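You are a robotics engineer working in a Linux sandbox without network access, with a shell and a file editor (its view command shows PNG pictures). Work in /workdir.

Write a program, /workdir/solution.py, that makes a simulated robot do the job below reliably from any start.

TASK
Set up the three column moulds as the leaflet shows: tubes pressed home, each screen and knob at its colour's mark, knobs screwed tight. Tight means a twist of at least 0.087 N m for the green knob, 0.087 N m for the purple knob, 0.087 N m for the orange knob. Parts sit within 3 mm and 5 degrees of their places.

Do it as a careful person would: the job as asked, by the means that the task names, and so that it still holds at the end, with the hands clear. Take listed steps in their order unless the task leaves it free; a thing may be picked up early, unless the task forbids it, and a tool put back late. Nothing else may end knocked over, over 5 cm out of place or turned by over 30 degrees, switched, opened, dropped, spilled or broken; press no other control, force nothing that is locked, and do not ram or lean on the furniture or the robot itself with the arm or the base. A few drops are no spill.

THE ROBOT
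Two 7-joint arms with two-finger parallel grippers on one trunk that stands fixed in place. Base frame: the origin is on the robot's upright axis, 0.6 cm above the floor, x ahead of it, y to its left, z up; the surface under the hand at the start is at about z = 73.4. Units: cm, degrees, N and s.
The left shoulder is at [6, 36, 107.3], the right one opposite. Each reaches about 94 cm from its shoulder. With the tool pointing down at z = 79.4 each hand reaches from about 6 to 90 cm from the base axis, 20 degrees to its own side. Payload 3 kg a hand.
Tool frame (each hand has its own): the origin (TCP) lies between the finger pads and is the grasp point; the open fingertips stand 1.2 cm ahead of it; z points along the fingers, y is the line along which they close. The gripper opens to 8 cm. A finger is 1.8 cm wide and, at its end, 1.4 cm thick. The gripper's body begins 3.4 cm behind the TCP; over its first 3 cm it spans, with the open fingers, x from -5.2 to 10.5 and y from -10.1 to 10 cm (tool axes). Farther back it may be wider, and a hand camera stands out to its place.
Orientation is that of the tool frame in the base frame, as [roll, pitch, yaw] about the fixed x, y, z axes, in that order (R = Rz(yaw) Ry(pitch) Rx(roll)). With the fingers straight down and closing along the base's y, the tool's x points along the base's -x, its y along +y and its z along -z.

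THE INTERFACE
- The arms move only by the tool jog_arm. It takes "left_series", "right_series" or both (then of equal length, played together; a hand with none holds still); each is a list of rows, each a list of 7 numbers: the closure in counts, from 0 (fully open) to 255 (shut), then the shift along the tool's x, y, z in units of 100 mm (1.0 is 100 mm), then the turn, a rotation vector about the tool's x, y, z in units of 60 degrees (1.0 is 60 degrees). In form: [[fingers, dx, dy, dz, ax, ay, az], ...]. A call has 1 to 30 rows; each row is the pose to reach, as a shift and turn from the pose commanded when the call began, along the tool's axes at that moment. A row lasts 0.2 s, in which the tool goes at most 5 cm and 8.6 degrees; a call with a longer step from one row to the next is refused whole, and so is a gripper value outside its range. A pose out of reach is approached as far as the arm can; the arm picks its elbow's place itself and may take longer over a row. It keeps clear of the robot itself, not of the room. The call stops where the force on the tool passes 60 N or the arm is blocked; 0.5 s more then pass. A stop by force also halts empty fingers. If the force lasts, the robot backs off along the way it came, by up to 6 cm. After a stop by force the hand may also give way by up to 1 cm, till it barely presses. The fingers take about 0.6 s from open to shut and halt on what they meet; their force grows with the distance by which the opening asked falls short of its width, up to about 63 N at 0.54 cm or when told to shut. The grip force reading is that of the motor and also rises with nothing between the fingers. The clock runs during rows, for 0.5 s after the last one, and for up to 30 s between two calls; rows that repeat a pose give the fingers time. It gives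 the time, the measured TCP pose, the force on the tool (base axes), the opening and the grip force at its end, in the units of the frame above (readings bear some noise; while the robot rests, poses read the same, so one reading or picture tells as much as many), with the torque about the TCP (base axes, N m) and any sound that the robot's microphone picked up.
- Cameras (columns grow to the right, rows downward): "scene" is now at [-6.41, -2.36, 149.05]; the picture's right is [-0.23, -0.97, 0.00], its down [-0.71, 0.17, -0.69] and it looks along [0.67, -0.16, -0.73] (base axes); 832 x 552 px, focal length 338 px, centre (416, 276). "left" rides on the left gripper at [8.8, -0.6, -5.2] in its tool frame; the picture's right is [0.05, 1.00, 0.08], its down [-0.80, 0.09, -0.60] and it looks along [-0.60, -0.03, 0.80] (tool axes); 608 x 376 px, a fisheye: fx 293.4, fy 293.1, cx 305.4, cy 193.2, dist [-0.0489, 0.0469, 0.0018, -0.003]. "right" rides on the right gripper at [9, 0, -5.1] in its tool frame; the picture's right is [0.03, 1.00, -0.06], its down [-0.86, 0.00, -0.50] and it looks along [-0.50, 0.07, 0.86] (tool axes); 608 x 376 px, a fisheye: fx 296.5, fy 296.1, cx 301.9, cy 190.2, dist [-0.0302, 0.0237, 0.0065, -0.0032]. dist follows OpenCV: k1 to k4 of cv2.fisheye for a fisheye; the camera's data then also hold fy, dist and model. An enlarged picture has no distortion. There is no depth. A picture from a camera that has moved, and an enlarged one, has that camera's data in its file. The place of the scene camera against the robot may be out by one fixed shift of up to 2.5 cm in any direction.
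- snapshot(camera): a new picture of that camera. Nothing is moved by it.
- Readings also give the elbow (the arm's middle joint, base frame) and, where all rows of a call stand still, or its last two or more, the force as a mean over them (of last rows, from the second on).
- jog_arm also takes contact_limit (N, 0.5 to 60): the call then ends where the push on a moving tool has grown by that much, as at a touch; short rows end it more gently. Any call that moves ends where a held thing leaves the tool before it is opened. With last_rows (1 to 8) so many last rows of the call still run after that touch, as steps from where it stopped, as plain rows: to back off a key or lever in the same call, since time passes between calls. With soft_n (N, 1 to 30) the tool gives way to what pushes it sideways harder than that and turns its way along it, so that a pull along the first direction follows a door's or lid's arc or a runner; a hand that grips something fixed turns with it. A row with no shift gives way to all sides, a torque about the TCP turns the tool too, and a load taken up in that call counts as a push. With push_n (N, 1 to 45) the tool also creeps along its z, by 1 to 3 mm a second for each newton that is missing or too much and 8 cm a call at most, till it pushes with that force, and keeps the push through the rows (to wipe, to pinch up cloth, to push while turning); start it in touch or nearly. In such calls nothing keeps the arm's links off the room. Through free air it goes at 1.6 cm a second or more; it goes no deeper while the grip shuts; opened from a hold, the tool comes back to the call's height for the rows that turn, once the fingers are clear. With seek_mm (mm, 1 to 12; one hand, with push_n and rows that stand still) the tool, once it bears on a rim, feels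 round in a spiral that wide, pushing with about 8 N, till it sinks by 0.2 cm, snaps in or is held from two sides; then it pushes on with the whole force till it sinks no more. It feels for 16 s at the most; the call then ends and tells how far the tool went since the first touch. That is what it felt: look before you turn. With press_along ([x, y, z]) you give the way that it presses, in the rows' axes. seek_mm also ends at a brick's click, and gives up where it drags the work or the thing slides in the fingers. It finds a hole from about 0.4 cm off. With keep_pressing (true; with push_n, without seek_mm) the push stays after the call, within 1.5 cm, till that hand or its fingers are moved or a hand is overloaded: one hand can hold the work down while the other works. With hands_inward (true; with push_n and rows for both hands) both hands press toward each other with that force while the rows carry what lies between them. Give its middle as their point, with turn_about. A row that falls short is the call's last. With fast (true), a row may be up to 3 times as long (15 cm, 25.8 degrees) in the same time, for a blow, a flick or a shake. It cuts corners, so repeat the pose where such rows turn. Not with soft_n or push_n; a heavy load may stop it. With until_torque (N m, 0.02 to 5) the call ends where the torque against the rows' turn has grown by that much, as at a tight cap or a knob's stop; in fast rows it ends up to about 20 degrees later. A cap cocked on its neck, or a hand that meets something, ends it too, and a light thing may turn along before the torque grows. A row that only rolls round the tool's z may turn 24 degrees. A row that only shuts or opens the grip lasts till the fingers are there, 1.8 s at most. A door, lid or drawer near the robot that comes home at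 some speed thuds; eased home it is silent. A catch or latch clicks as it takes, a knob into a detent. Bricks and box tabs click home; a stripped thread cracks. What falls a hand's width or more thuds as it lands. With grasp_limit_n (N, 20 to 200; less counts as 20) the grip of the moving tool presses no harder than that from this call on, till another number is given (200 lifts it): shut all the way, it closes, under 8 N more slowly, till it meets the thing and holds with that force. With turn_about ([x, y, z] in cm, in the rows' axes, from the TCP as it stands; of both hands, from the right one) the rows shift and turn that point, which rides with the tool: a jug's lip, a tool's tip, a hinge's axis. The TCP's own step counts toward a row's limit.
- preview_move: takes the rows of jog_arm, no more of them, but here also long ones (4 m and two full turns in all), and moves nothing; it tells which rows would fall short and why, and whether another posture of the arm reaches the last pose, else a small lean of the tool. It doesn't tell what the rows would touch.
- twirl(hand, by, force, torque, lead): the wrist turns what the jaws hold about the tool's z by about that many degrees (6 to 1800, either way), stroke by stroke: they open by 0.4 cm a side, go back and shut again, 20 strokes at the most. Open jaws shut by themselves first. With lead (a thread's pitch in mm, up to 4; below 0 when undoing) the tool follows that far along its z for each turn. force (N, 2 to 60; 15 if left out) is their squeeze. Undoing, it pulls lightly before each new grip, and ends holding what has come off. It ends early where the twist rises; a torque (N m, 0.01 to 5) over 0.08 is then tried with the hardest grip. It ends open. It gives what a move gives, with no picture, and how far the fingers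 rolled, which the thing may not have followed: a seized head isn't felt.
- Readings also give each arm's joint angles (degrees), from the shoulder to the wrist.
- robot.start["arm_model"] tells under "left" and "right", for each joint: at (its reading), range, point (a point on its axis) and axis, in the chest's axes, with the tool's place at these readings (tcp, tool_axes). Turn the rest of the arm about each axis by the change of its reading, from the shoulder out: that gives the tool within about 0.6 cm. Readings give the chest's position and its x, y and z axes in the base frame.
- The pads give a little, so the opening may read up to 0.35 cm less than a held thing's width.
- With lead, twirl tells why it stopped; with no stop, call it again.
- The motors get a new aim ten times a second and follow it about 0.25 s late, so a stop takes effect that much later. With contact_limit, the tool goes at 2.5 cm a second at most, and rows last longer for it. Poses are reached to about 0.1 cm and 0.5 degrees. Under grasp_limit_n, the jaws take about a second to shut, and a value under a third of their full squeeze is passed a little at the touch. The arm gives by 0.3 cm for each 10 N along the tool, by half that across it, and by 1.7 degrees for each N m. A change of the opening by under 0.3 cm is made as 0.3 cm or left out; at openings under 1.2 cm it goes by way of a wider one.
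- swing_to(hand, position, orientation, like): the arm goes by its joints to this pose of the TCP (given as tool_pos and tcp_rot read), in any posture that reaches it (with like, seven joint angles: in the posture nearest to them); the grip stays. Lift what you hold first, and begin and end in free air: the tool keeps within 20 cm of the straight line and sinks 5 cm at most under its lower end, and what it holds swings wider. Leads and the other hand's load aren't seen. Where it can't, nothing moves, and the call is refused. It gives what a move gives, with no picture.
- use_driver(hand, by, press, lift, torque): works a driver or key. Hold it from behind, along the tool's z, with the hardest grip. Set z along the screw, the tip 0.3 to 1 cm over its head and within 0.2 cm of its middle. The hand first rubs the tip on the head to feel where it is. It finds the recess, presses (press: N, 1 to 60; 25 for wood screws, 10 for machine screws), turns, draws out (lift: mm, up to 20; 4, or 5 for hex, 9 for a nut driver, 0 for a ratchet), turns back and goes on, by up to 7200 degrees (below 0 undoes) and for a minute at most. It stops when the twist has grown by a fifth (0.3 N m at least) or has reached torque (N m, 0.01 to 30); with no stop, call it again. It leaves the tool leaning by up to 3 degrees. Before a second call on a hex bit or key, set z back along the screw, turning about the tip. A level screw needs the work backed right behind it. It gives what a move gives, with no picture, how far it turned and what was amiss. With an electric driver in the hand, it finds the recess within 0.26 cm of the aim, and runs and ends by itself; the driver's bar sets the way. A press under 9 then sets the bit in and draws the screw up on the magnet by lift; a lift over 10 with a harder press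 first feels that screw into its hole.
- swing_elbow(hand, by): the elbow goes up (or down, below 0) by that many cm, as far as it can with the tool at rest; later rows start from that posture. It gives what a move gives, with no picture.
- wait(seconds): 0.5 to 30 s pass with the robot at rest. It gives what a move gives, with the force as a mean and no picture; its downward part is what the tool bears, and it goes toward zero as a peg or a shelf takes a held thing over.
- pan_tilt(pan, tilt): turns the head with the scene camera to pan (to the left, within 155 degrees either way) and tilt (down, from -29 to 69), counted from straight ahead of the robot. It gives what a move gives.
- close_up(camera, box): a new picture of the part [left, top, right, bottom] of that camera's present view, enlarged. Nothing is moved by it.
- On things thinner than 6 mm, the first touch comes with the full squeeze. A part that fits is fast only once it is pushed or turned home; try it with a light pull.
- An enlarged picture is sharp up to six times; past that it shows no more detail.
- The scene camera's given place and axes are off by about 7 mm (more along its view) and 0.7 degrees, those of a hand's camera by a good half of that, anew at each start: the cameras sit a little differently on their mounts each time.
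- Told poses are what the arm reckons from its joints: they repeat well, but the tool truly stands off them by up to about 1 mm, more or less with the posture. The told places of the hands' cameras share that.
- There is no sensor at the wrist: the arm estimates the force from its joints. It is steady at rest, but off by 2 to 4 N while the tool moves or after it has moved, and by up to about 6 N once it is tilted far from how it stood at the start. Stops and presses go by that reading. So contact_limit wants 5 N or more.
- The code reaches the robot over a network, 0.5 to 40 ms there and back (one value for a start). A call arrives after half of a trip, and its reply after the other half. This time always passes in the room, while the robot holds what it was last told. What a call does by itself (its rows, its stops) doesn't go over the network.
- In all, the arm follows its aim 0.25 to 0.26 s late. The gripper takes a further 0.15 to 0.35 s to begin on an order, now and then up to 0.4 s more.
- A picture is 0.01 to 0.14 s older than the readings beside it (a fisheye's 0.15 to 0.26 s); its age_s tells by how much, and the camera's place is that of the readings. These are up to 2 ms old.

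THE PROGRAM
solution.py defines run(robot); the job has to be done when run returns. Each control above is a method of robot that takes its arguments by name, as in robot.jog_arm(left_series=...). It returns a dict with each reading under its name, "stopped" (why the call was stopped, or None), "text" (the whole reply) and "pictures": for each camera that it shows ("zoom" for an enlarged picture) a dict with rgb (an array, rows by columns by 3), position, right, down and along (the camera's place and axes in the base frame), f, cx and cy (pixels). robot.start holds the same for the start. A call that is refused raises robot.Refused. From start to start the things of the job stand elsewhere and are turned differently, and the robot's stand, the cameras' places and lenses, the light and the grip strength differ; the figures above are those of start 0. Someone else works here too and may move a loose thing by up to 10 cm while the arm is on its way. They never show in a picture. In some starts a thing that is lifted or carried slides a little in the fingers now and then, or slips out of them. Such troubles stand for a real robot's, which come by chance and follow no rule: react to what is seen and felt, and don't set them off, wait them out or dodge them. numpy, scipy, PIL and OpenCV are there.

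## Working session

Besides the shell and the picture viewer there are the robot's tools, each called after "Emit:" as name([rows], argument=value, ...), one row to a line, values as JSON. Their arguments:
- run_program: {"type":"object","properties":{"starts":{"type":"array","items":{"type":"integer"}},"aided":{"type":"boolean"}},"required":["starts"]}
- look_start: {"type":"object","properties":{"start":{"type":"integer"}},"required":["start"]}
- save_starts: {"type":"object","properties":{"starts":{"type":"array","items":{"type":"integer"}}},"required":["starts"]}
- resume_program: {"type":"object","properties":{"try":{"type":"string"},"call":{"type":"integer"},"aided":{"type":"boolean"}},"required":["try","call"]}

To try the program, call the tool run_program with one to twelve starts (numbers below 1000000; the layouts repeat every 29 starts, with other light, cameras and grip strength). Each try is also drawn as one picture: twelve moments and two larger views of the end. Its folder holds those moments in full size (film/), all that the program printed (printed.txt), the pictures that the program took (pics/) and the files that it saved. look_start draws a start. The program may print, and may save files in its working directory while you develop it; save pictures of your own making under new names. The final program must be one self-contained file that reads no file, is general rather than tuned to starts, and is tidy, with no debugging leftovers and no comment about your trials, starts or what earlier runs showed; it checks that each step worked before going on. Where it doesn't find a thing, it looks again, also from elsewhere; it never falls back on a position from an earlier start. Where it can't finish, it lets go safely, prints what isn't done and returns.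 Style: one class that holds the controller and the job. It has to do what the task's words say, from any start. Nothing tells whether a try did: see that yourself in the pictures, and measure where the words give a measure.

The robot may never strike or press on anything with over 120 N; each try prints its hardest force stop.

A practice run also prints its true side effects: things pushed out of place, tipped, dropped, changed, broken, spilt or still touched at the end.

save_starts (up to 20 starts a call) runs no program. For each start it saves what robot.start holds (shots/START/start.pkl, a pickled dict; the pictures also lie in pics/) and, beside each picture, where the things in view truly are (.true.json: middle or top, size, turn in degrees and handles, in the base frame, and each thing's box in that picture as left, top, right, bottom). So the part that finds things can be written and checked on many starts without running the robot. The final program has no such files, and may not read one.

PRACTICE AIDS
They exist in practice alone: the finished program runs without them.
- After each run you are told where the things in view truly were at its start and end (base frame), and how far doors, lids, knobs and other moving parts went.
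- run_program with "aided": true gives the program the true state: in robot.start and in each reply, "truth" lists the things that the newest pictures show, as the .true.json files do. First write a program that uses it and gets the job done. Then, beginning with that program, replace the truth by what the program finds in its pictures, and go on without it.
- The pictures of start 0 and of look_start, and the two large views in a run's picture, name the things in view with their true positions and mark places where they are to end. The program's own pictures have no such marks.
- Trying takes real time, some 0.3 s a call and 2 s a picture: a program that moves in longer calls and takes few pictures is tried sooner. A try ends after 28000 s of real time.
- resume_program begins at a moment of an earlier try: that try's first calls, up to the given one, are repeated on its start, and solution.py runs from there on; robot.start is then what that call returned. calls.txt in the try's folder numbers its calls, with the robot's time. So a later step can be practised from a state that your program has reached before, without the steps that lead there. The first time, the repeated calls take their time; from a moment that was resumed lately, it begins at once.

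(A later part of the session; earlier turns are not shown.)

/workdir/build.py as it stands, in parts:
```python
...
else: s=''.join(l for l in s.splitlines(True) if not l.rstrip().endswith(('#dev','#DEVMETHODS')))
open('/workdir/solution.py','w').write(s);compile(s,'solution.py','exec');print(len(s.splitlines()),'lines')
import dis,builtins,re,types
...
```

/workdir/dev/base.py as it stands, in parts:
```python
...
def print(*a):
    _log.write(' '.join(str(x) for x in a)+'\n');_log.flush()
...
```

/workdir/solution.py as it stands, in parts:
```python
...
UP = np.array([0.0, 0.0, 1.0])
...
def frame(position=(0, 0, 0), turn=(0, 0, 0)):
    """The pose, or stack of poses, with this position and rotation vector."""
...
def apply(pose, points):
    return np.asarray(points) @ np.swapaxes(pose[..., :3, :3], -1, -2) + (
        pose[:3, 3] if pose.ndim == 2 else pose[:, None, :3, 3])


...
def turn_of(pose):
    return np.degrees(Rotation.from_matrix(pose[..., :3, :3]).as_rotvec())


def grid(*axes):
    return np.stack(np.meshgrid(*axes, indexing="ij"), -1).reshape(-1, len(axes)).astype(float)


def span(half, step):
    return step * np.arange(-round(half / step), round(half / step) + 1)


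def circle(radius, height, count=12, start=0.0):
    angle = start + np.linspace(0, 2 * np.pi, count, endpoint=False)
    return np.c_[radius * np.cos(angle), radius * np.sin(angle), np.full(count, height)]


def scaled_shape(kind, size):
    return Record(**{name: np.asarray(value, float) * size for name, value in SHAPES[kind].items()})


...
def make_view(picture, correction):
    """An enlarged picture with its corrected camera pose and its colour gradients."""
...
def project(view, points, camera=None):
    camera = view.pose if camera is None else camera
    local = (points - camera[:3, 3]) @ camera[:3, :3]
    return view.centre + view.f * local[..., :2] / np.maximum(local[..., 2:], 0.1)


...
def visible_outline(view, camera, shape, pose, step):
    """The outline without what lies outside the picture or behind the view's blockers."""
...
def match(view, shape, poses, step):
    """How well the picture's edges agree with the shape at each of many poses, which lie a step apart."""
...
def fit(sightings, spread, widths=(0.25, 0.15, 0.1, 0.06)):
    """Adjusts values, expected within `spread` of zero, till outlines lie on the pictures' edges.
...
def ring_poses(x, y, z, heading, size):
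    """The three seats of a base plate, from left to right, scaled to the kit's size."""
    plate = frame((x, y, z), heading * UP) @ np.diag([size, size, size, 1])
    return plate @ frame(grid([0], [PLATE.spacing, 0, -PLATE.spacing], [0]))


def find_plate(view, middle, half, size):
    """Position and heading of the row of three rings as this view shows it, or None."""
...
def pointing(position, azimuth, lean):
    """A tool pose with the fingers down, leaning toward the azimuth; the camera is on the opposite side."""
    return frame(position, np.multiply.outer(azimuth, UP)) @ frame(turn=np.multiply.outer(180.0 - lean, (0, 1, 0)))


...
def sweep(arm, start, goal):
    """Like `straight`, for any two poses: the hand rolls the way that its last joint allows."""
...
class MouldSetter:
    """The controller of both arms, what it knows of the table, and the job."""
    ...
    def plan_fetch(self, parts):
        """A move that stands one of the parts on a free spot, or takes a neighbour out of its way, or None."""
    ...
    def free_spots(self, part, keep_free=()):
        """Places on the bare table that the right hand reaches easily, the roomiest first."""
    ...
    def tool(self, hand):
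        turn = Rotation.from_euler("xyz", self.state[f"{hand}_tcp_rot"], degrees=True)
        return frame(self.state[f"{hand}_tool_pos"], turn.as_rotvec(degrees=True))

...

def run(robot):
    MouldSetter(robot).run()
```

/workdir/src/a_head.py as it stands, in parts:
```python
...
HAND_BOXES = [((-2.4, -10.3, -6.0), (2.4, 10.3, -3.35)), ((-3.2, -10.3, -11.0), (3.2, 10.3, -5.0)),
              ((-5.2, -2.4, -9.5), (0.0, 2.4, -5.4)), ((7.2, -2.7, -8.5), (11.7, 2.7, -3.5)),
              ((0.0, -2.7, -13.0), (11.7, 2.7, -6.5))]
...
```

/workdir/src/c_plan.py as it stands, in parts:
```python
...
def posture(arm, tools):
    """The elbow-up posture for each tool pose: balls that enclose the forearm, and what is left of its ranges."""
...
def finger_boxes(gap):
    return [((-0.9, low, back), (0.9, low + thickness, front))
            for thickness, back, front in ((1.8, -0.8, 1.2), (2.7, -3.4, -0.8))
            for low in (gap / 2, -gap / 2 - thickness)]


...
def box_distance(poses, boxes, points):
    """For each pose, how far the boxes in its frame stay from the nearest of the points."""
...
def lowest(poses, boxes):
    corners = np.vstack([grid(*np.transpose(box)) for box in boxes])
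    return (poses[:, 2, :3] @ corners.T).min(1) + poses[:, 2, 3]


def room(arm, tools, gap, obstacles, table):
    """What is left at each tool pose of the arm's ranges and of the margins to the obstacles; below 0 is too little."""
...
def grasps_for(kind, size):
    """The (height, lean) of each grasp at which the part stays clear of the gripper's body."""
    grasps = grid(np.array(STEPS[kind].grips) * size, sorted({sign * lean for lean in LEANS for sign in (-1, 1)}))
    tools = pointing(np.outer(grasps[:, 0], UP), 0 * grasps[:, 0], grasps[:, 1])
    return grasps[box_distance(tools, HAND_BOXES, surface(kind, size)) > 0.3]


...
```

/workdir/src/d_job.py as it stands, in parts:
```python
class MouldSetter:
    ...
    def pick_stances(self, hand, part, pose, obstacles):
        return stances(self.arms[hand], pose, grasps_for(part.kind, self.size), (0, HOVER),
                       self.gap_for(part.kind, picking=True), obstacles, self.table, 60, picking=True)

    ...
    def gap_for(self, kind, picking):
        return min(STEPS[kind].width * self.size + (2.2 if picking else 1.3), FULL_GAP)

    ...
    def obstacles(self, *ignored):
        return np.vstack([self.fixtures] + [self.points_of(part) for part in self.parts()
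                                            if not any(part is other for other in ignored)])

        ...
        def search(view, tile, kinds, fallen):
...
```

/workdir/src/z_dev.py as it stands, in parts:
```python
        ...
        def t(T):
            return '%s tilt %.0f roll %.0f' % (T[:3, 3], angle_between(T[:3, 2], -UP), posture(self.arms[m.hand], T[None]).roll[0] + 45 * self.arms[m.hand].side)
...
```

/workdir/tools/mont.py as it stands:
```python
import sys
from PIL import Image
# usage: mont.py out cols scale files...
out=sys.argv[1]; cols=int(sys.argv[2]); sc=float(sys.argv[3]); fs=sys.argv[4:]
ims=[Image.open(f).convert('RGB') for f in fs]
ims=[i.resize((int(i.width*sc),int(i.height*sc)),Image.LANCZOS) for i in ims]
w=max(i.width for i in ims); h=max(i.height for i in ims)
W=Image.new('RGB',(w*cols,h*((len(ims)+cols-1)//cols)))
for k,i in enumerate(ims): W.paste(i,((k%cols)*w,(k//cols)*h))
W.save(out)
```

```bash
cd /workdir && P=runs/015_start1/pics; python3 tools/mont.py /tmp/m.png 3 0.8 $P/{205,220,229,243,252,330}_zoom.png; python3 -c "
from PIL import Image;print(Image.open('/tmp/m.png').size)"; sed -n 215,232p runs/015_start1/calls.txt | cut -c1-200
```

```text
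(1458, 972)
215 337.5 s close_up
216 341.9 s jog_arm
217 342.9 s wait
218 342.9 s close_up
219 344.1 s jog_arm
220 345.0 s jog_arm
221 347.4 s jog_arm
222 348.3 s jog_arm
223 349.4 s jog_arm
224 350.8 s jog_arm
225 353.3 s jog_arm
226 354.4 s wait
227 354.4 s close_up
228 356.0 s jog_arm
229 356.9 s jog_arm
230 358.8 s jog_arm
231 359.9 s jog_arm
232 361.3 s jog_arm
```

View /tmp/m.png

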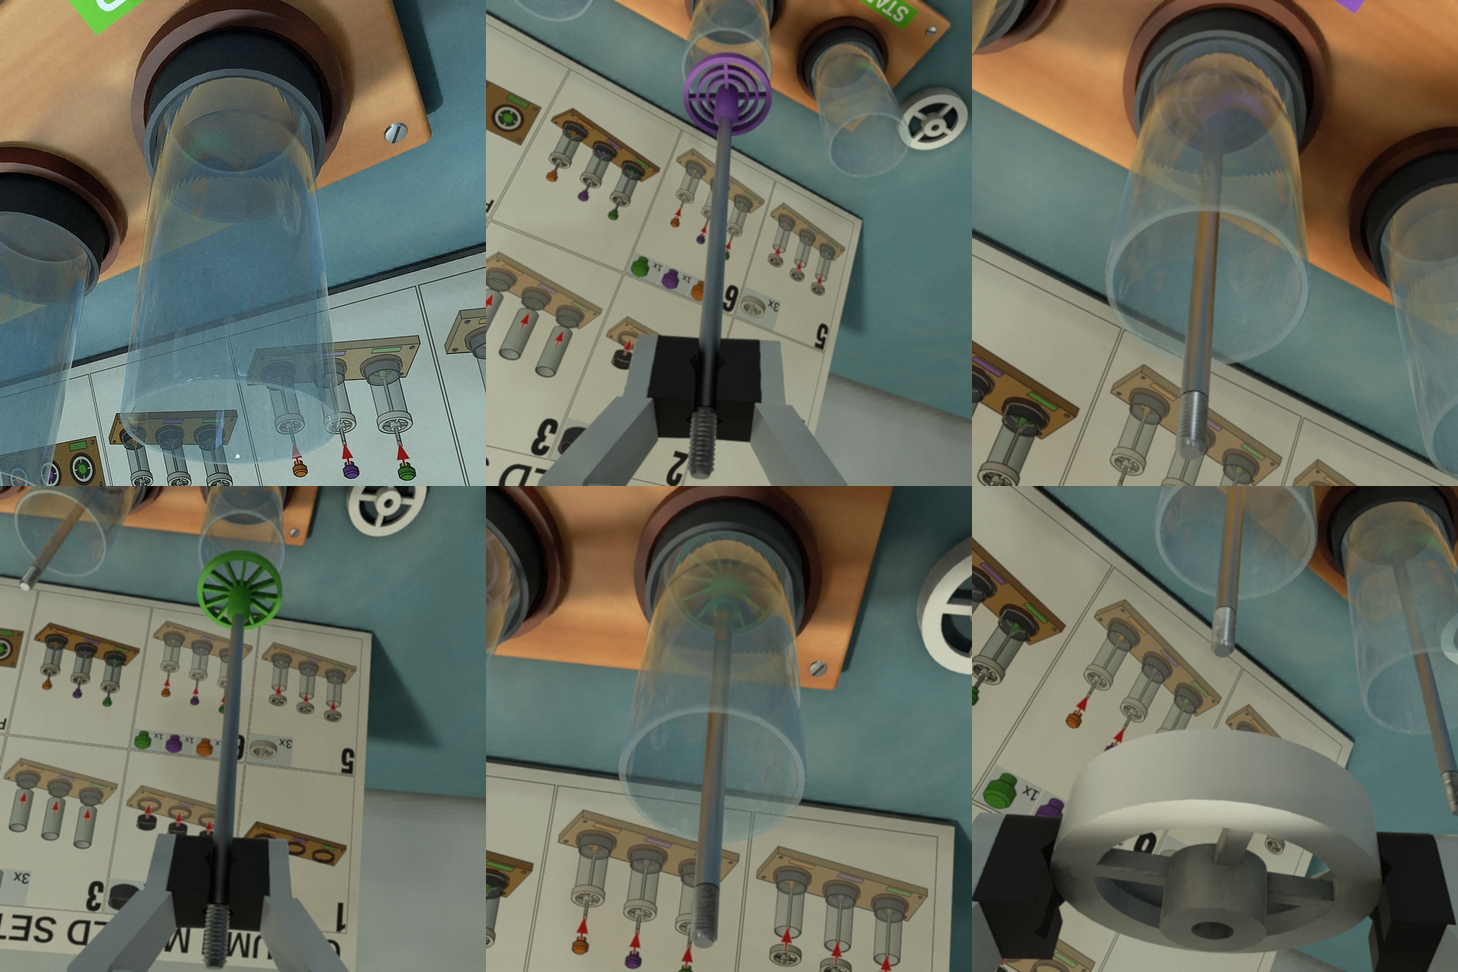

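```bash
cd /workdir && ls runs/015_start1 | grep -v state_; ls runs/015_start1/film; ls runs/015_start1/pics | grep -v -e png -e 'zoom.json' | head; cat dev/tp.py
```

```text
calls.txt
film
film.png
log.txt
pics
printed.txt
solution.py
00_0s.png
01_43s.png
02_91s.png
03_136s.png
04_213s.png
05_325s.png
06_501s.png
07_674s.png
08_831s.png
09_974s.png
10_1200s.png
11_1468s.png
000_left.json
000_right.json
000_scene.json
006_scene.json
# offline: survey on stored tiles, then plan the whole job symbolically
import pickle,time,sys,os
sys.path.insert(0,'/workdir');sys.path.insert(0,'/workdir/tools');os.chdir('/tmp')
from solution import *
import solution as S
cal=pickle.load(open('/workdir/dev/calib.pkl','rb'))
class R: 
    class Refused(Exception): pass
class Off(MouldSetter):
    quiet=False
    def log(self,*a):
        if not self.quiet: print(*a)
    def dump(self): pass
    def follow(self,h,poses):
        T=poses[-1];self.rows+=len(poses);self.state[h+'_tool_pos']=T[:3,3];self.state[h+'_tcp_rot']=Rotation.from_matrix(T[:3,:3]).as_euler('xyz',degrees=True)
    def look(self,c,pts):
        if c!='scene': raise RuntimeError('hand view')
        m=pts.mean(0)
        if np.ptp(pts[:,0])>80: return make_view(self.d['scene'],self.corrections[c])
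        return make_view(min(self.d['tiles'],key=lambda t:np.hypot(t[0]-m[0],t[1]-m[1]))[2],self.corrections[c])
    def pick(self,m):
        self.openings[m.hand]=self.gap_for(m.part.kind,True);self.travel(m.hand,raised(m.pick,HOVER))
        self.loose=[o for o in self.loose if o is not m.part];self.held=Record(hand=m.hand,part=m.part,pose=np.linalg.inv(m.pick)@m.origin)
        self.openings[m.hand]=0;self.state[m.hand+'_finger_gap']=STEPS[m.part.kind].width
    def place(self,m):
        self.travel(m.hand,raised(m.place,self.heights_for(m.part.kind,m.seat)[1]));m.part.pose=m.goal;self.held=None
        self.follow(m.hand,[raised(m.place,HOVER)]);self.openings[m.hand]=self.gap_for(m.part.kind,False)
        if m.seat: m.seat.parts[m.part.kind]=m.part
        else: self.loose.append(m.part);self.shifts.append(m.part.kind)
        self.hist+='%s%s%d/%d '%(m.part.kind[0],'L' if m.hand=='left' else '',round(angle_between(m.pick[:3,2],-UP)),round(angle_between(m.place[:3,2],-UP)))
    def tighten(self,seat):
        st=self.plan_stroke(seat);self.travel(st.hand,raised(st.tool,HOVER));seat.tight=True;self.hist+='[%s%d/%d] '%(st.hand[0],st.angle,round(angle_between(st.tool[:3,2],-UP)))
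    def recover(self): raise RuntimeError('setback')
def make(s):
    r=R();r.start=pickle.load(open(f'/workdir/shots/{s}/start.pkl','rb'));o=Off(r);o.rows=0;o.shifts=[];o.hist=''
    o.d=pickle.load(open(f'/workdir/runs/005_start{s}/survey.pkl','rb'));P,fix=cal[s];o.corrections.update(fix);o.table=P[2];o.size=P[4]
    rings=ring_poses(*P);o.plate=rings[1];o.seats=[Record(position=r[:3,3],colour=c,parts={},tight=False) for r,c in zip(rings,HUES)]
    for h in o.arms:o.park(h)
    return o
if __name__=='__main__':
  np.set_printoptions(precision=1,suppress=True,linewidth=200);ims=[]
  import warnings;warnings.filterwarnings('ignore')
  for s in [int(a) for a in sys.argv[1:]] or cal:
    t0=time.time();o=make(s);o.quiet=len(sys.argv)!=2
    try:
        o.survey();t1=time.time()
        v=make_view(o.d['scene'],o.corrections['scene']);im=o.d['scene']['rgb'].copy()
        for pts,c in((o.fixtures,(255,0,0)),(o.bare,(0,255,0))):
            for u in project(v,pts):cv2.circle(im,tuple(np.int32(u).tolist()),0,c,1)
        ims.append(im[130:380,150:650])
        for k in STEPS:o.do_step(k)
    except RuntimeError as e: print('FAIL',e)
    print(s,o.hist,o.shifts,'rows',o.rows,'%.0fs'%(time.time()-t0))
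  while len(ims)%4: ims.append(ims[0]*0)
  cv2.imwrite('/tmp/m.png',np.vstack([np.hstack(ims[k:k+4]) for k in range(0,len(ims),4)])[...,::-1])
```

```bash
cd /workdir && for k in cup tube screen guide knob; do echo == $k; grep -h "examine $k" runs/015_start{0,8,10,13,14,17,19,11,15}/log.txt runs/014*/log.txt | grep seat | sed 's/  */ /g; s/\[ /[/g' | python3 -c "
import sys,re,numpy as np
np.set_printoptions(precision=2,suppress=True,linewidth=200)
R=[]
for l in sys.stdin:
    m=re.search(r'sup (\S+) vis (\S+) d \[(.*?)\] turn \[(.*?)\] seat \[(.*?)\]',l)
    R.append([float(m[1]),float(m[2])]+[float(x) for x in m[4].split()[:2]]+[float(x) for x in m[5].split()])
R=np.array(R);print(len(R),'sup vis tx ty x y z');print(R.mean(0));print(R.std(0));print(R.min(0));print(R.max(0))"; done; for k in ring cup tube screen guide; do echo == mouth $k; grep -h "mouth $k" runs/015_start{0,8,10,13,14,17,19,11,15}/log.txt runs/014*/log.txt | grep seat | sed 's/  */ /g; s/\[ /[/g' | python3 -c "
import sys,re,numpy as np
np.set_printoptions(precision=2,suppress=True,linewidth=200)
R=[]
for l in sys.stdin:
    m=re.search(r'sup (\S+) vis (\S+) d \[(.*?)\] turn \[(.*?)\] seat \[(.*?)\]',l)
    R.append([float(m[1]),float(m[2])]+[float(x) for x in m[5].split()])
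R=np.array(R);print(len(R),R.mean(0),R.std(0),R.min(0),R.max(0))"; done
```

```text
== cup
30 sup vis tx ty x y z
[ 0.89  1.   -0.04  0.04  0.02 -0.01  1.57]
[0.03 0.   0.13 0.13 0.05 0.05 0.03]
[ 0.85  1.   -0.38 -0.16 -0.07 -0.11  1.51]
[0.95 1.   0.18 0.37 0.13 0.08 1.63]
== tube
30 sup vis tx ty x y z
[ 0.81  0.86 -0.14  0.36 -0.   -0.02  2.11]
[0.05 0.01 0.15 0.25 0.07 0.06 0.05]
[ 0.67  0.84 -0.49 -0.13 -0.12 -0.15  1.9 ]
[0.89 0.89 0.12 0.86 0.18 0.08 2.17]
== screen
31 sup vis tx ty x y z
[ 0.83  0.36  0.06  0.09  0.06 -0.    1.99]
[0.05 0.02 0.16 0.18 0.11 0.07 0.1 ]
[ 0.72  0.29 -0.25 -0.24 -0.23 -0.16  1.67]
[0.92 0.4  0.4  0.54 0.31 0.13 2.2 ]
== guide
29 sup vis tx ty x y z
[ 0.95  0.94 -0.01 -0.   -0.01 -0.04 12.69]
[0.01 0.01 0.24 0.26 0.06 0.06 0.04]
[ 0.92  0.92 -0.56 -0.5  -0.14 -0.22 12.5 ]
[ 0.98  0.95  0.44  0.62  0.12  0.07 12.74]
== knob
28 sup vis tx ty x y z
[ 0.93  1.   -0.02  0.02 -0.01 -0.04 18.2 ]
[0.03 0.   0.15 0.13 0.09 0.07 0.08]
[ 0.88  1.   -0.34 -0.27 -0.16 -0.15 18.08]
[ 0.97  1.    0.32  0.24  0.16  0.12 18.38]
== mouth ring
30 [ 0.91  0.66  0.01 -0.01 -0.  ] [0.04 0.06 0.03 0.02 0.  ] [ 0.83  0.6  -0.04 -0.07 -0.01] [0.98 0.86 0.05 0.04 0.  ]
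== mouth cup
30 [ 0.83  0.69  0.01 -0.    1.57] [0.05 0.04 0.06 0.05 0.03] [ 0.64  0.47 -0.08 -0.1   1.51] [0.93 0.73 0.17 0.08 1.63]
== mouth tube
59 [ 0.75  0.62  0.   -0.02  2.11] [0.04 0.14 0.06 0.06 0.05] [ 0.67  0.3  -0.13 -0.24  1.9 ] [0.84 0.82 0.16 0.07 2.17]
== mouth screen
29 [ 0.77  0.39  0.02 -0.03  2.  ] [0.07 0.05 0.11 0.1  0.08] [ 0.62  0.28 -0.18 -0.31  1.81] [0.89 0.5  0.27 0.1  2.2 ]
== mouth guide
28 [ 0.92  0.34 -0.   -0.04 12.69] [0.03 0.06 0.07 0.06 0.04] [ 0.86  0.22 -0.12 -0.18 12.5 ] [ 0.97  0.41  0.18  0.07 12.74]
```

```bash
cd /workdir
cat runs/015_start6/log.txt | cut -c1-200; ls runs/015_start6/pics | grep png | tr '\n' ' '; P=runs/015_start6/pics; python3 tools/mont.py /tmp/m.png 4 0.5 $(ls $P/*_zoom.png); cat $P/007_zoom.json | tr -d ' \n' | cut -c1-600
```

```text
[17 28]    > right hand out of reach, approached as far as the arm can: row 5 (row 5: the arm is stretched; short by 0.7 cm and 1.0 degrees)
000_left.png 000_right.png 000_scene.png 006_scene.png 007_zoom.png 008_zoom.png 012_zoom.png 016_zoom.png 020_zoom.png 023_zoom.png 027_zoom.png 031_zoom.png 037_zoom.png 040_zoom.png {"position":[-5.8,-2.24,149.92],"right":[-0.2069,-0.9784,0.0],"down":[-0.6541,0.1383,-0.7437],"along":[0.7276,-0.1539,-0.6686],"f":1477.1,"cx":445.2,"cy":269.3,"age_s":0.139}
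```

View /tmp/m.png

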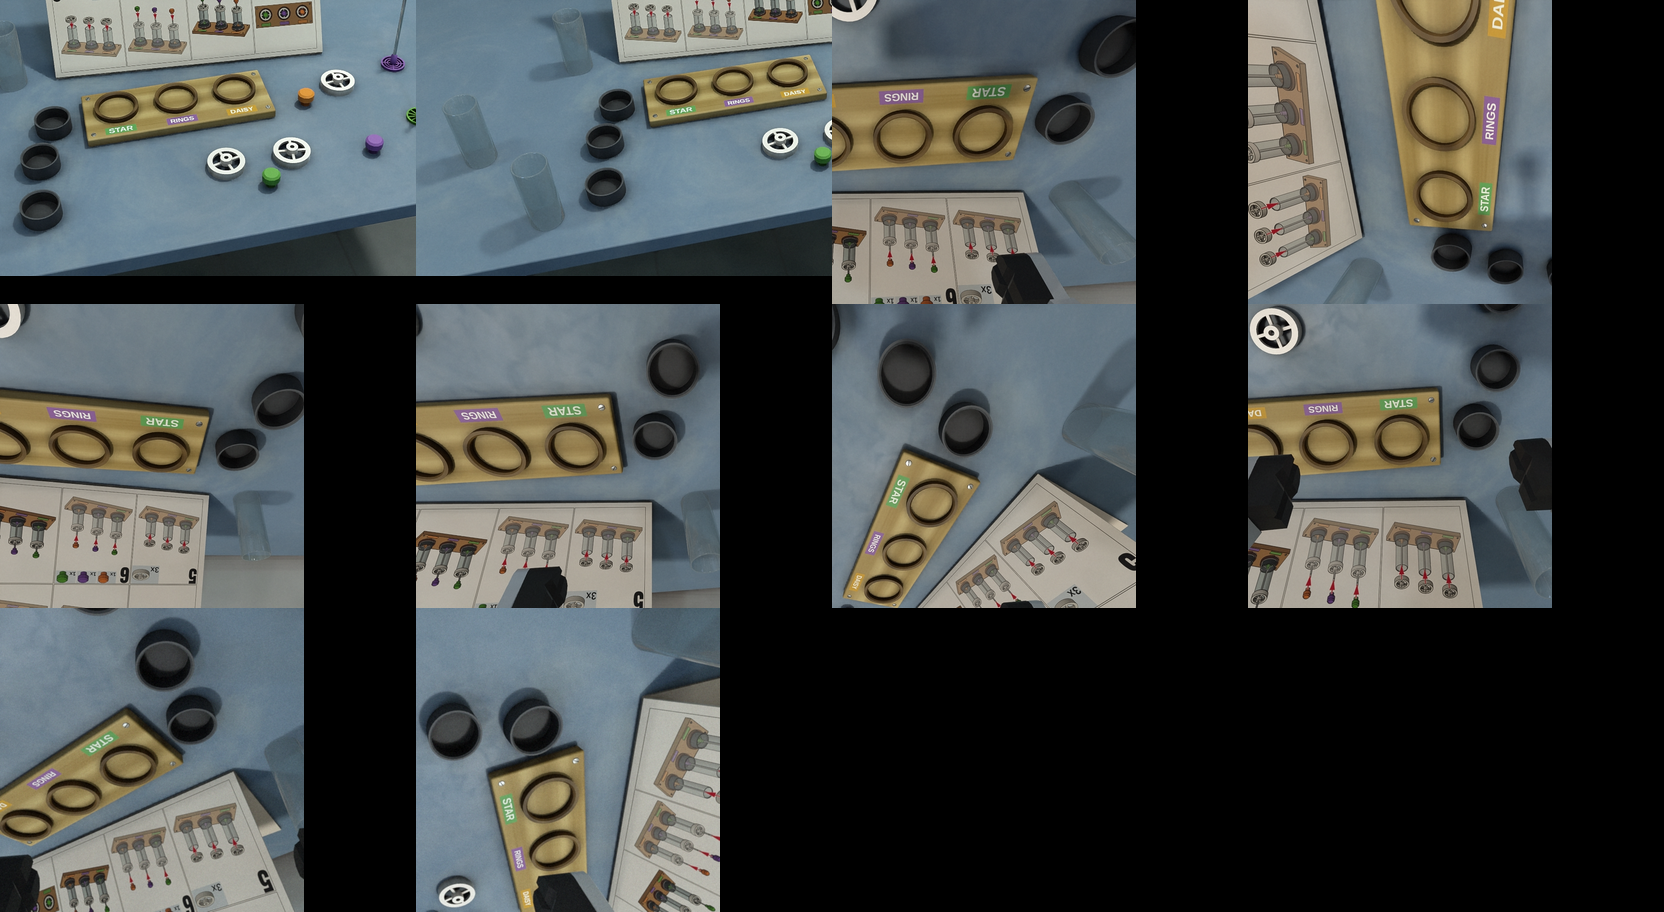

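```bash
cd /workdir && cat > dev/util.py <<'E'
import sys,json,pickle,glob,os,re,time
sys.path.insert(0,'/workdir')
from solution import *
import solution as S
from PIL import Image
np.set_printoptions(precision=2,suppress=True,linewidth=200)
def pic(f):
    d=json.load(open(f.replace('.png','.json')));d['rgb']=np.array(Image.open(f).convert('RGB'));return d
def zooms(run):
    """call number -> file"""
    calls=[int(l.split()[0]) for l in open(run+'/calls.txt') if 'close_up' in l]
    fs=sorted(glob.glob(run+'/pics/*_zoom.png'),key=lambda f:int(os.path.basename(f).split('_')[0]))
    return dict(zip(calls[-len(fs):] if len(fs)<len(calls) and 0 else calls,fs))
class R_:
    class Refused(Exception): pass
class Q(MouldSetter):
    def __init__(self): pass
    def log(self,*a): print(*a)
    def dump(self): pass
def state(f,cls=Q):
    o=cls.__new__(cls);o.__dict__.update(pickle.load(open(f,'rb')));o.robot=R_()
    for p in o.lenses.values(): p['rgb']=np.zeros(p['rgb'],np.uint8)
    return o
def draw(view,items,out=None):
    im=np.uint8(view.rgb).copy()
    for shape,pose,c in items:
        p,_,_=visible_outline(view,view.pose,shape,pose,shape.radius/16)
        for u in project(view,apply(pose,p)): cv2.circle(im,tuple(np.int32(u.round()).tolist()),1,c,-1)
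    if out: Image.fromarray(im).save(out)
    return im
E
cat > /tmp/t.py <<'E'
import sys;sys.path.insert(0,'/workdir/dev')
from util import *
for run in sorted(glob.glob('/workdir/runs/015_start*')):
    f=sorted(glob.glob(run+'/pics/*_zoom.png'))[0];v=make_view(pic(f),np.eye(4))
    out=[]
    for s in (0.88,0.94,1.0,1.06):
        ring=scaled_shape('ring',s);poses=frame(np.array([78,-16,73.9])+grid(span(14,.25),span(26,.25),[0]))
        sc=match(v,ring,poses,0.3);p=find_plate(v,np.array([78,-16,73.9]),(14,26),s)
        sup=None
        if p is not None:
            sup=fit(lambda x:[(v,v.pose,scaled_shape('ring',1),q) for q in ring_poses(*(p+x),s)],(2,2,2,3),(0.15,0.1))[1]
        out.append('%.2f %s'%(sc.max(),sup))
    print(run[-7:],' | '.join(out),p)
E
python3 /tmp/t.py
```

```text
_start0 0.87 None | 0.91 [0.92 0.91 0.91] | 0.93 [0.92 0.91 0.91] | 0.92 [0.92 0.91 0.91] [ 82.84 -18.42  71.03  -1.93]
_start1 0.91 [0.87 0.85 0.83] | 0.93 [0.87 0.85 0.83] | 0.92 [0.87 0.85 0.83] | 0.82 [0.87 0.85 0.84] [ 94.1  -16.3   65.23   2.46]
start10 0.88 None | 0.91 [0.92 0.94 0.94] | 0.93 [0.92 0.94 0.94] | 0.94 [0.92 0.94 0.94] [ 84.6  -14.9   72.66   0.7 ]
start11 0.91 [0.89 0.89 0.87] | 0.92 [0.89 0.89 0.87] | 0.93 [0.89 0.89 0.87] | 0.89 [0.89 0.89 0.87] [ 85.92 -20.65  68.4   -0.45]
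start13 0.92 [0.88 0.89 0.9 ] | 0.93 [0.88 0.89 0.9 ] | 0.93 [0.88 0.89 0.9 ] | 0.88 None None
start14 0.91 [0.85 0.82 0.84] | 0.92 [0.85 0.82 0.84] | 0.91 [0.85 0.82 0.84] | 0.80 [0.85 0.47 0.43] [ 94.32 -14.09  64.31   0.66]
start15 0.91 [0.89 0.86 0.88] | 0.93 [0.89 0.86 0.87] | 0.91 [0.89 0.86 0.87] | 0.80 None None
start17 0.87 None | 0.90 [0.93 0.92 0.93] | 0.92 [0.93 0.92 0.93] | 0.93 [0.93 0.91 0.93] [ 83.14 -18.47  72.66   0.12]
start19 0.91 [0.89 0.87 0.87] | 0.93 [0.9  0.87 0.87] | 0.90 [0.9  0.5  0.38] | 0.80 [0.9  0.87 0.87] [ 91.99 -20.13  64.68  -1.11]
_start6 0.91 [0.86 0.82 0.84] | 0.93 [0.86 0.82 0.84] | 0.91 None | 0.81 [0.86 0.82 0.84] [ 95.33 -15.23  65.13   1.9 ]
_start7 0.89 [0.88 0.9  0.86] | 0.91 [0.88 0.9  0.86] | 0.93 [0.89 0.9  0.86] | 0.90 None None
_start8 0.88 None | 0.91 [0.88 0.88 0.89] | 0.93 [0.88 0.88 0.89] | 0.93 [0.88 0.88 0.89] [ 86.71 -11.46  71.95   4.03]
```

```bash
cd /workdir && cat > /tmp/t2.py <<'E'
import sys;sys.path.insert(0,'/workdir/dev')
from util import *
for s,xy in ((11,(88.5,-3.6)),(15,(86.8,2.5))):
    o=state(sorted(glob.glob(f'/workdir/runs/015_start{s}/state_*.pkl'))[0])
    part=min(o.loose,key=lambda p:np.linalg.norm(p.pose[:2,3]-xy))
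    print(s,part.kind,part.pose[:3,3],'plate',[t.position[:2] for t in o.seats],o.size)
    print([(p.kind,p.pose[:2,3].round(0).tolist()) for p in o.loose])
    w=o.fixtures[o.fixtures[:,2]<o.table+0.5];print('wall feet near',w[np.argsort(np.linalg.norm(w-part.pose[:3,3],axis=1))[:3]])
    for h,arm in o.arms.items():
        print(h,np.linalg.norm(arm.shoulder-part.pose[:3,3]))
        g=grasps_for(part.kind,o.size)
        for name,obs in(('all',o.obstacles(part)),('fix',o.fixtures),('none',np.zeros((1,3)))):
            st=o.pick_stances(h,part,part.pose,obs);k=np.unravel_index(st.room.argmax(),st.room.shape)
            T=st.tools[k][None];gap=o.gap_for(part.kind,True);P=posture(arm,T)
            print('  ',name,'room %.2f'%st.room.max(),g[k[0]],k[1],'stretch',P.stretch,'slack',P.slack,'hand low',lowest(T,HAND_BOXES)-o.table,'fing',lowest(T,finger_boxes(gap))-o.table,'balls',P.balls[...,2].min()-o.table,cKDTree(obs).query(P.balls[0])[0].min().round(1),'hb',box_distance(T,HAND_BOXES,obs),'fb',box_distance(T,finger_boxes(gap),obs))
E
python3 /tmp/t2.py; python3 tools/mont.py /tmp/m.png 2 1 runs/015_start11/pics/007_zoom.png runs/015_start15/pics/007_zoom.png
```

```text
11 knob [88.65 -3.42 73.86] plate [array([79.39, -8.21]), array([ 79.46, -18.06]), array([ 79.53, -27.91])] 0.9845677488245679
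[('cup', [81.0, -39.0]), ('cup', [62.0, -1.0]), ('cup', [71.0, -44.0]), ('tube', [62.0, 15.0]), ('tube', [73.0, 11.0]), ('tube', [92.0, 12.0]), ('screen', [57.0, -53.0]), ('guide', [74.0, 3.0]), ('guide', [60.0, -26.0]), ('guide', [62.0, -14.0]), ('knob', [70.0, -31.0]), ('screen', [89.0, -48.0]), ('knob', [71.0, -15.0]), ('screen', [73.0, -51.0]), ('knob', [89.0, -3.0])]
wall feet near [[96.26 -3.91 73.87]
 [96.28 -2.12 73.87]
 [96.22 -5.69 73.87]]
right 94.92272962832284
   all room -0.38 [  1.97 -35.  ] 12 stretch [0.12] slack [-0.38] hand low [3.33] fing [0.46] balls 12.36408935146747 10.8 hb [1.4] fb [2.11]
   fix room -0.38 [  1.97 -35.  ] 12 stretch [0.12] slack [-0.38] hand low [3.33] fing [0.46] balls 12.36408935146747 10.8 hb [1.4] fb [2.11]
   none room 0.27 [  1.97 -45.  ] 12 stretch [0.77] slack [0.27] hand low [2.1] fing [0.48] balls 10.37291945844099 107.2 hb [9.] fb [9.]
left 97.48837315580484
   all room -7.32 [  1.97 -45.  ] 12 stretch [-1.82] slack [-2.32] hand low [2.1] fing [0.48] balls 10.369197655884975 4.3 hb [0.85] fb [0.6]
   fix room -7.32 [  1.97 -45.  ] 12 stretch [-1.82] slack [-2.32] hand low [2.1] fing [0.48] balls 10.369197655884975 10.1 hb [0.85] fb [0.6]
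   none room -7.32 [  1.97 -45.  ] 12 stretch [-1.82] slack [-2.32] hand low [2.1] fing [0.48] balls 10.369197655884975 106.6 hb [9.] fb [9.]
15 guide [86.85  2.59 74.81] plate [array([78.71, -8.53]), array([ 78.37, -17.87]), array([ 78.04, -27.22])] 0.9353347794507364
[('cup', [75.0, 2.0]), ('cup', [64.0, 6.0]), ('cup', [70.0, -45.0]), ('tube', [81.0, 19.0]), ('tube', [63.0, 19.0]), ('tube', [72.0, 23.0]), ('screen', [67.0, -56.0]), ('guide', [87.0, 3.0]), ('guide', [57.0, -30.0]), ('guide', [82.0, -42.0]), ('knob', [67.0, -21.0]), ('screen', [90.0, -41.0]), ('knob', [56.0, -23.0]), ('screen', [61.0, -52.0]), ('knob', [63.0, -17.0])]
wall feet near [[95.17  0.94 74.81]
 [95.59  2.73 74.81]
 [95.48  4.51 74.81]]
right 95.29859860483855
   all room -0.45 [  1.59 -45.  ] 12 stretch [0.32] slack [-0.18] hand low [1.93] fing [0.3] balls 10.199820241224188 8.6 hb [0.55] fb [2.96]
   fix room -0.32 [  1.59 -45.  ] 11 stretch [0.18] slack [-0.32] hand low [1.93] fing [0.3] balls 9.482231382252408 10.2 hb [0.78] fb [2.06]
   none room -0.18 [  1.59 -45.  ] 12 stretch [0.32] slack [-0.18] hand low [1.93] fing [0.3] balls 10.199820241224188 106.6 hb [9.] fb [9.]
left 93.31928272119059
   all room 0.41 [  1.59 -35.  ] 13 stretch [1.31] slack [0.81] hand low [3.17] fing [0.3] balls 12.203043652233688 9.4 hb [1.41] fb [0.97]
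   fix room 0.55 [  1.59 -35.  ] 13 stretch [1.31] slack [0.81] hand low [3.17] fing [0.3] balls 12.203043652233688 12.8 hb [1.55] fb [0.97]
   none room 1.19 [  1.59 -45.  ] 12 stretch [1.69] slack [1.19] hand low [1.93] fing [0.3] balls 10.202031178957014 107.2 hb [9.] fb [9.]
```

View /tmp/m.png

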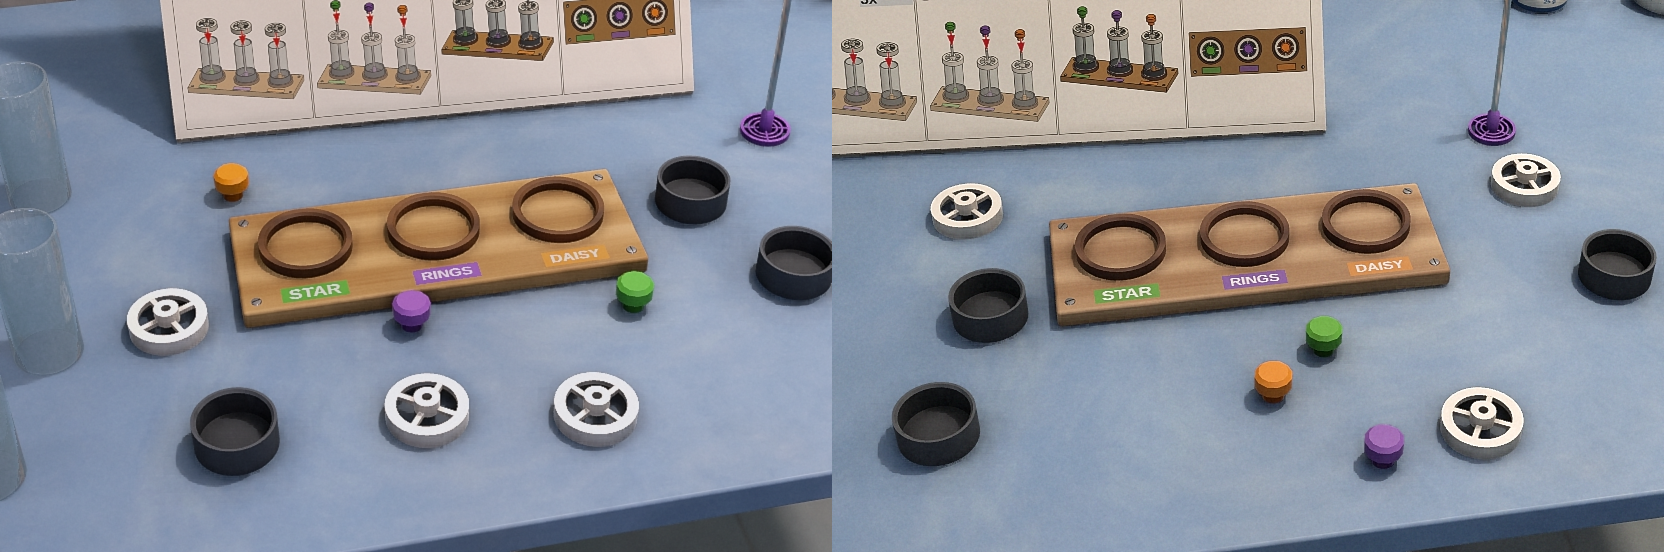

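```bash
cd /workdir && grep -E "MOVE|SETBACK" runs/015_start15/log.txt | cut -c1-150 | sed -n 9,18p; cat > /tmp/t2.py <<'E'
import sys;sys.path.insert(0,'/workdir/dev')
from util import *
fs=sorted(glob.glob(f'/workdir/runs/015_start15/state_*.pkl'))
for f in fs[::3]+fs[-3:]:
    o=state(f);part=min(o.loose,key=lambda p:np.linalg.norm(p.pose[:2,3]-(86.8,2.5)))
    print(f[-8:],part.pose[:3,3],[o.pick_stances(h,part,part.pose,o.obstacles(part)).room.max().round(2) for h in o.arms],np.array(o.free_spots(part))[:,:2].round(0).tolist(),bool(o.plan_fetch([part])))
print(o.arms['right']); print(pickle.load(open('/workdir/shots/0/start.pkl','rb'))['arm_model']['right']['range'])
E
python3 /tmp/t2.py; tail -5 runs/015_start17/log.txt | cut -c1-250; tail -3 runs/015_start17/printed.txt; grep -B6 -A2 "SETBACK" runs/015_start17/log.txt | cut -c1-160
cp solution.py /tmp/solution_keep.py
python3 - <<'E'
s=open('/workdir/solution.py').read()
s=s[:s.index('def run(robot):\n    Mould')]+'''
def run(robot):
    o=MouldSetter(robot)
    for hand,az in(('right',21),('right',-5),('left',-22)):
        arm=o.arms[hand]
        for lean,flip in((35,1),(45,1),(45,0),(0,0)):
            out=[]
            d=np.array([np.cos(np.radians(az)),np.sin(np.radians(az)),0])
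            rs=np.arange(70,95,0.02)
            T=pointing(arm.shoulder*(1,1,0)+np.outer(rs,d)+76*UP,az+180*flip+0*rs,(-lean if flip else lean)+0*rs)
            st=posture(arm,T).stretch
            for want in(0.8,0.5,0.3,0.1,-0.1,-0.4,-1.0):
                goal=T[abs(st-want).argmin()]
                path=sweep(arm,o.tool(hand),frame(-6*d)@goal);path=np.vstack([path[::3],path[-1:],[goal]])
                steps=np.linalg.inv(o.tool(hand))@path
                rows=[[0,*r] for r in (np.c_[steps[:,:3,3],turn_of(steps)]/np.repeat((10,60),3)).tolist()]
                try: t=robot.preview_move(**{hand+'_series':rows})['text']
                except robot.Refused as e: t=str(e)
                import re
                m=re.findall(r'short by [^)]*',t)
                out.append('%.1f:%s'%(want,m[-1][9:32] if m else t[:14]))
            print(hand,az,lean,flip,out)
    print(t)
'''
open('/workdir/solution.py','w').write(s)
E
```

```text
[224 336] MOVE screen green right -> green cost 1.3 [ 67.03 -55.72  88.74] tilt 6 roll -17 => [78.71 -8.53 90.71] tilt 6 roll -16
[245 370] MOVE screen purple right -> purple cost 4.1 [ 89.71 -41.2   88.74] tilt 18 roll -18 => [ 78.37 -17.87  90.71] tilt 18 roll -38
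[265 402] MOVE guide None right -> green cost 0.3 [ 82.09 -41.52  76.39] tilt 0 roll 15 => [78.71 -8.53 88.28] tilt 0 roll -15
[283 432] MOVE guide None right -> purple cost 0.4 [ 57.4  -30.04  76.39] tilt 0 roll -45 => [ 78.37 -17.87  88.28] tilt 0 roll -30
[304 463] SETBACK there is no clear way to take a guide
[315 471] SETBACK there is no clear way to take a guide
[323 471] SETBACK there is no clear way to take a guide
[331 471] SETBACK there is no clear way to take a guide
[339 471] SETBACK there is no clear way to take a guide
[347 471] SETBACK there is no clear way to take a guide
0042.pkl [86.85  2.59 74.81] [np.float64(-0.45), np.float64(0.41)] [[60.0, -5.0], [65.0, -10.0], [64.0, -37.0], [67.0, -29.0], [73.0, -38.0], [57.0, -42.0]] False
0101.pkl [86.85  2.59 74.81] [np.float64(-0.45), np.float64(-0.47)] [[60.0, -5.0], [63.0, 2.0], [67.0, -38.0], [65.0, -10.0], [67.0, -29.0], [59.0, 9.0]] False
0175.pkl [86.85  2.59 74.81] [np.float64(-3.86), np.float64(-0.27)] [[67.0, -38.0], [61.0, 12.0], [65.0, 5.0], [67.0, -29.0], [69.0, -46.0], [59.0, -40.0]] False
0245.pkl [86.85  2.59 74.81] [np.float64(-2.18), np.float64(-0.27)] [[60.0, -5.0], [63.0, 2.0], [59.0, 9.0], [68.0, -42.0], [66.0, -51.0], [63.0, -60.0]] False
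0435.pkl [86.84  2.59 74.81] [np.float64(-2.36), np.float64(-0.27)] [[60.0, -5.0], [63.0, 2.0], [59.0, 9.0], [68.0, -42.0], [62.0, -33.0], [66.0, -51.0]] False
0283.pkl [86.85  2.59 74.81] [np.float64(-2.36), np.float64(-0.27)] [[60.0, -5.0], [63.0, 2.0], [59.0, 9.0], [68.0, -42.0], [66.0, -51.0], [77.0, -43.0]] False
0435.pkl [86.84  2.59 74.81] [np.float64(-2.36), np.float64(-0.27)] [[60.0, -5.0], [63.0, 2.0], [59.0, 9.0], [68.0, -42.0], [62.0, -33.0], [66.0, -51.0]] False
0551.pkl [86.84  2.59 74.81] [np.float64(-2.36), np.float64(-0.27)] [[60.0, -5.0], [63.0, 2.0], [59.0, 9.0], [68.0, -42.0], [62.0, -33.0], [66.0, -51.0]] False
namespace(shoulder=array([  6.  , -36.  , 107.31]), side=np.float64(-1.0), roll=array([-209.,  119.]), upper=np.float64(32.664373558970944), fore=np.float64(39.27748464451358), hand=np.float64(20.705266), offset=np.float64(8.804807322610412), crank=np.float64(0.21171811438999485))
[[-164.0, 164.0], [-99.0, 99.0], [-164.0, 164.0], [6.0, 174.0], [-164.0, 164.0], [-33.0, 179.0], [-209.0, 119.0]]
[761 1261]    regrip [78.84, -5.23, 94.38] F [-3.4, 0.0, 0.3] M [0.02, -0.39, -0.12] gap 2.68 q [12, 56, 18, 53, -9, 71, -73]
[762 1265]    turned 38 [79.13, -4.98, 94.27] F [-2.6, 1.2, 37.7] M [-0.44, -0.08, 0.21] gap 2.68 q [29, 53, -9, 57, 2, 65, 55]
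[772 1281]    top [78.82, -4.39, 95.8] F [-2.8, 0.2, 10.1] M [-0.26, -0.04, -0.02] gap 0.0 q [14, 57, 17, 50, -9, 73, -72]
[775 1284] tops [20.62 20.11 20.09]
[779 1289]    > right hand out of reach, approached as far as the arm can: row 1 (row 1: joint 4 at its end (1 is at the shoulder); short by 1.3 cm and 2.0 degrees)
Looking again: the screen did not stay where it was put.
While clearing the right hand: jog_arm was refused (row 1 steps farther than a row can; nothing moved).
All three moulds are set up.
[268 395]    examine screen sup 0.82 vis 1.00 d [-0.09  0.13 -0.03] turn [0. 0. 0.]
[274 403]    gripped 0.62 [79.99, -49.77, 89.07] F [0.7, -0.2, 0.2] M [0.05, 0.15, -0.03] gap 0.56 q [-16, 49, 8, 72, -7, 60, -57]
[278 410]    in hand sup 0.89 vis 0.81 d [-0.06 -0.02  0.07] turn [ 0.02  0.61 -0.  ]
[278 410]    mouth tube sup 0.73 vis 0.77 d [0.02 0.01 0.  ] turn [0. 0. 0.] seat [-0.02 -0.04  2.11]
[282 420]    lowered -0.09 [78.98, -15.49, 91.25] F [-1.5, -1.2, 9.3] M [-0.06, -0.12, 0.14] gap 0.56 q [8, 48, 11, 70, -10, 62, -10]
[286 424]    examine screen sup 0.79 vis 0.37 d [ 0.15  0.15 -0.35] turn [ 0.4  -0.15 -0.  ] seat [0.07 0.03 1.67]
[286 424] SETBACK the screen did not stay where it was put
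[290 432]    examine screen sup 0.77 vis 0.29 d [-0.02 -0.09 -0.02] turn [ 0.14 -0.08  0.  ] seat [-0.02 -0.09  2.08]
[298 432] SURVEY missing set() green screen [ 73.8 -50.9] 0.86;  guide [ 64.1 -41.7] 0.86;  guide [ 78.8 -39.3] 0.85;  guide [ 60.  -31.5] 0.84; green knob [ 55
```

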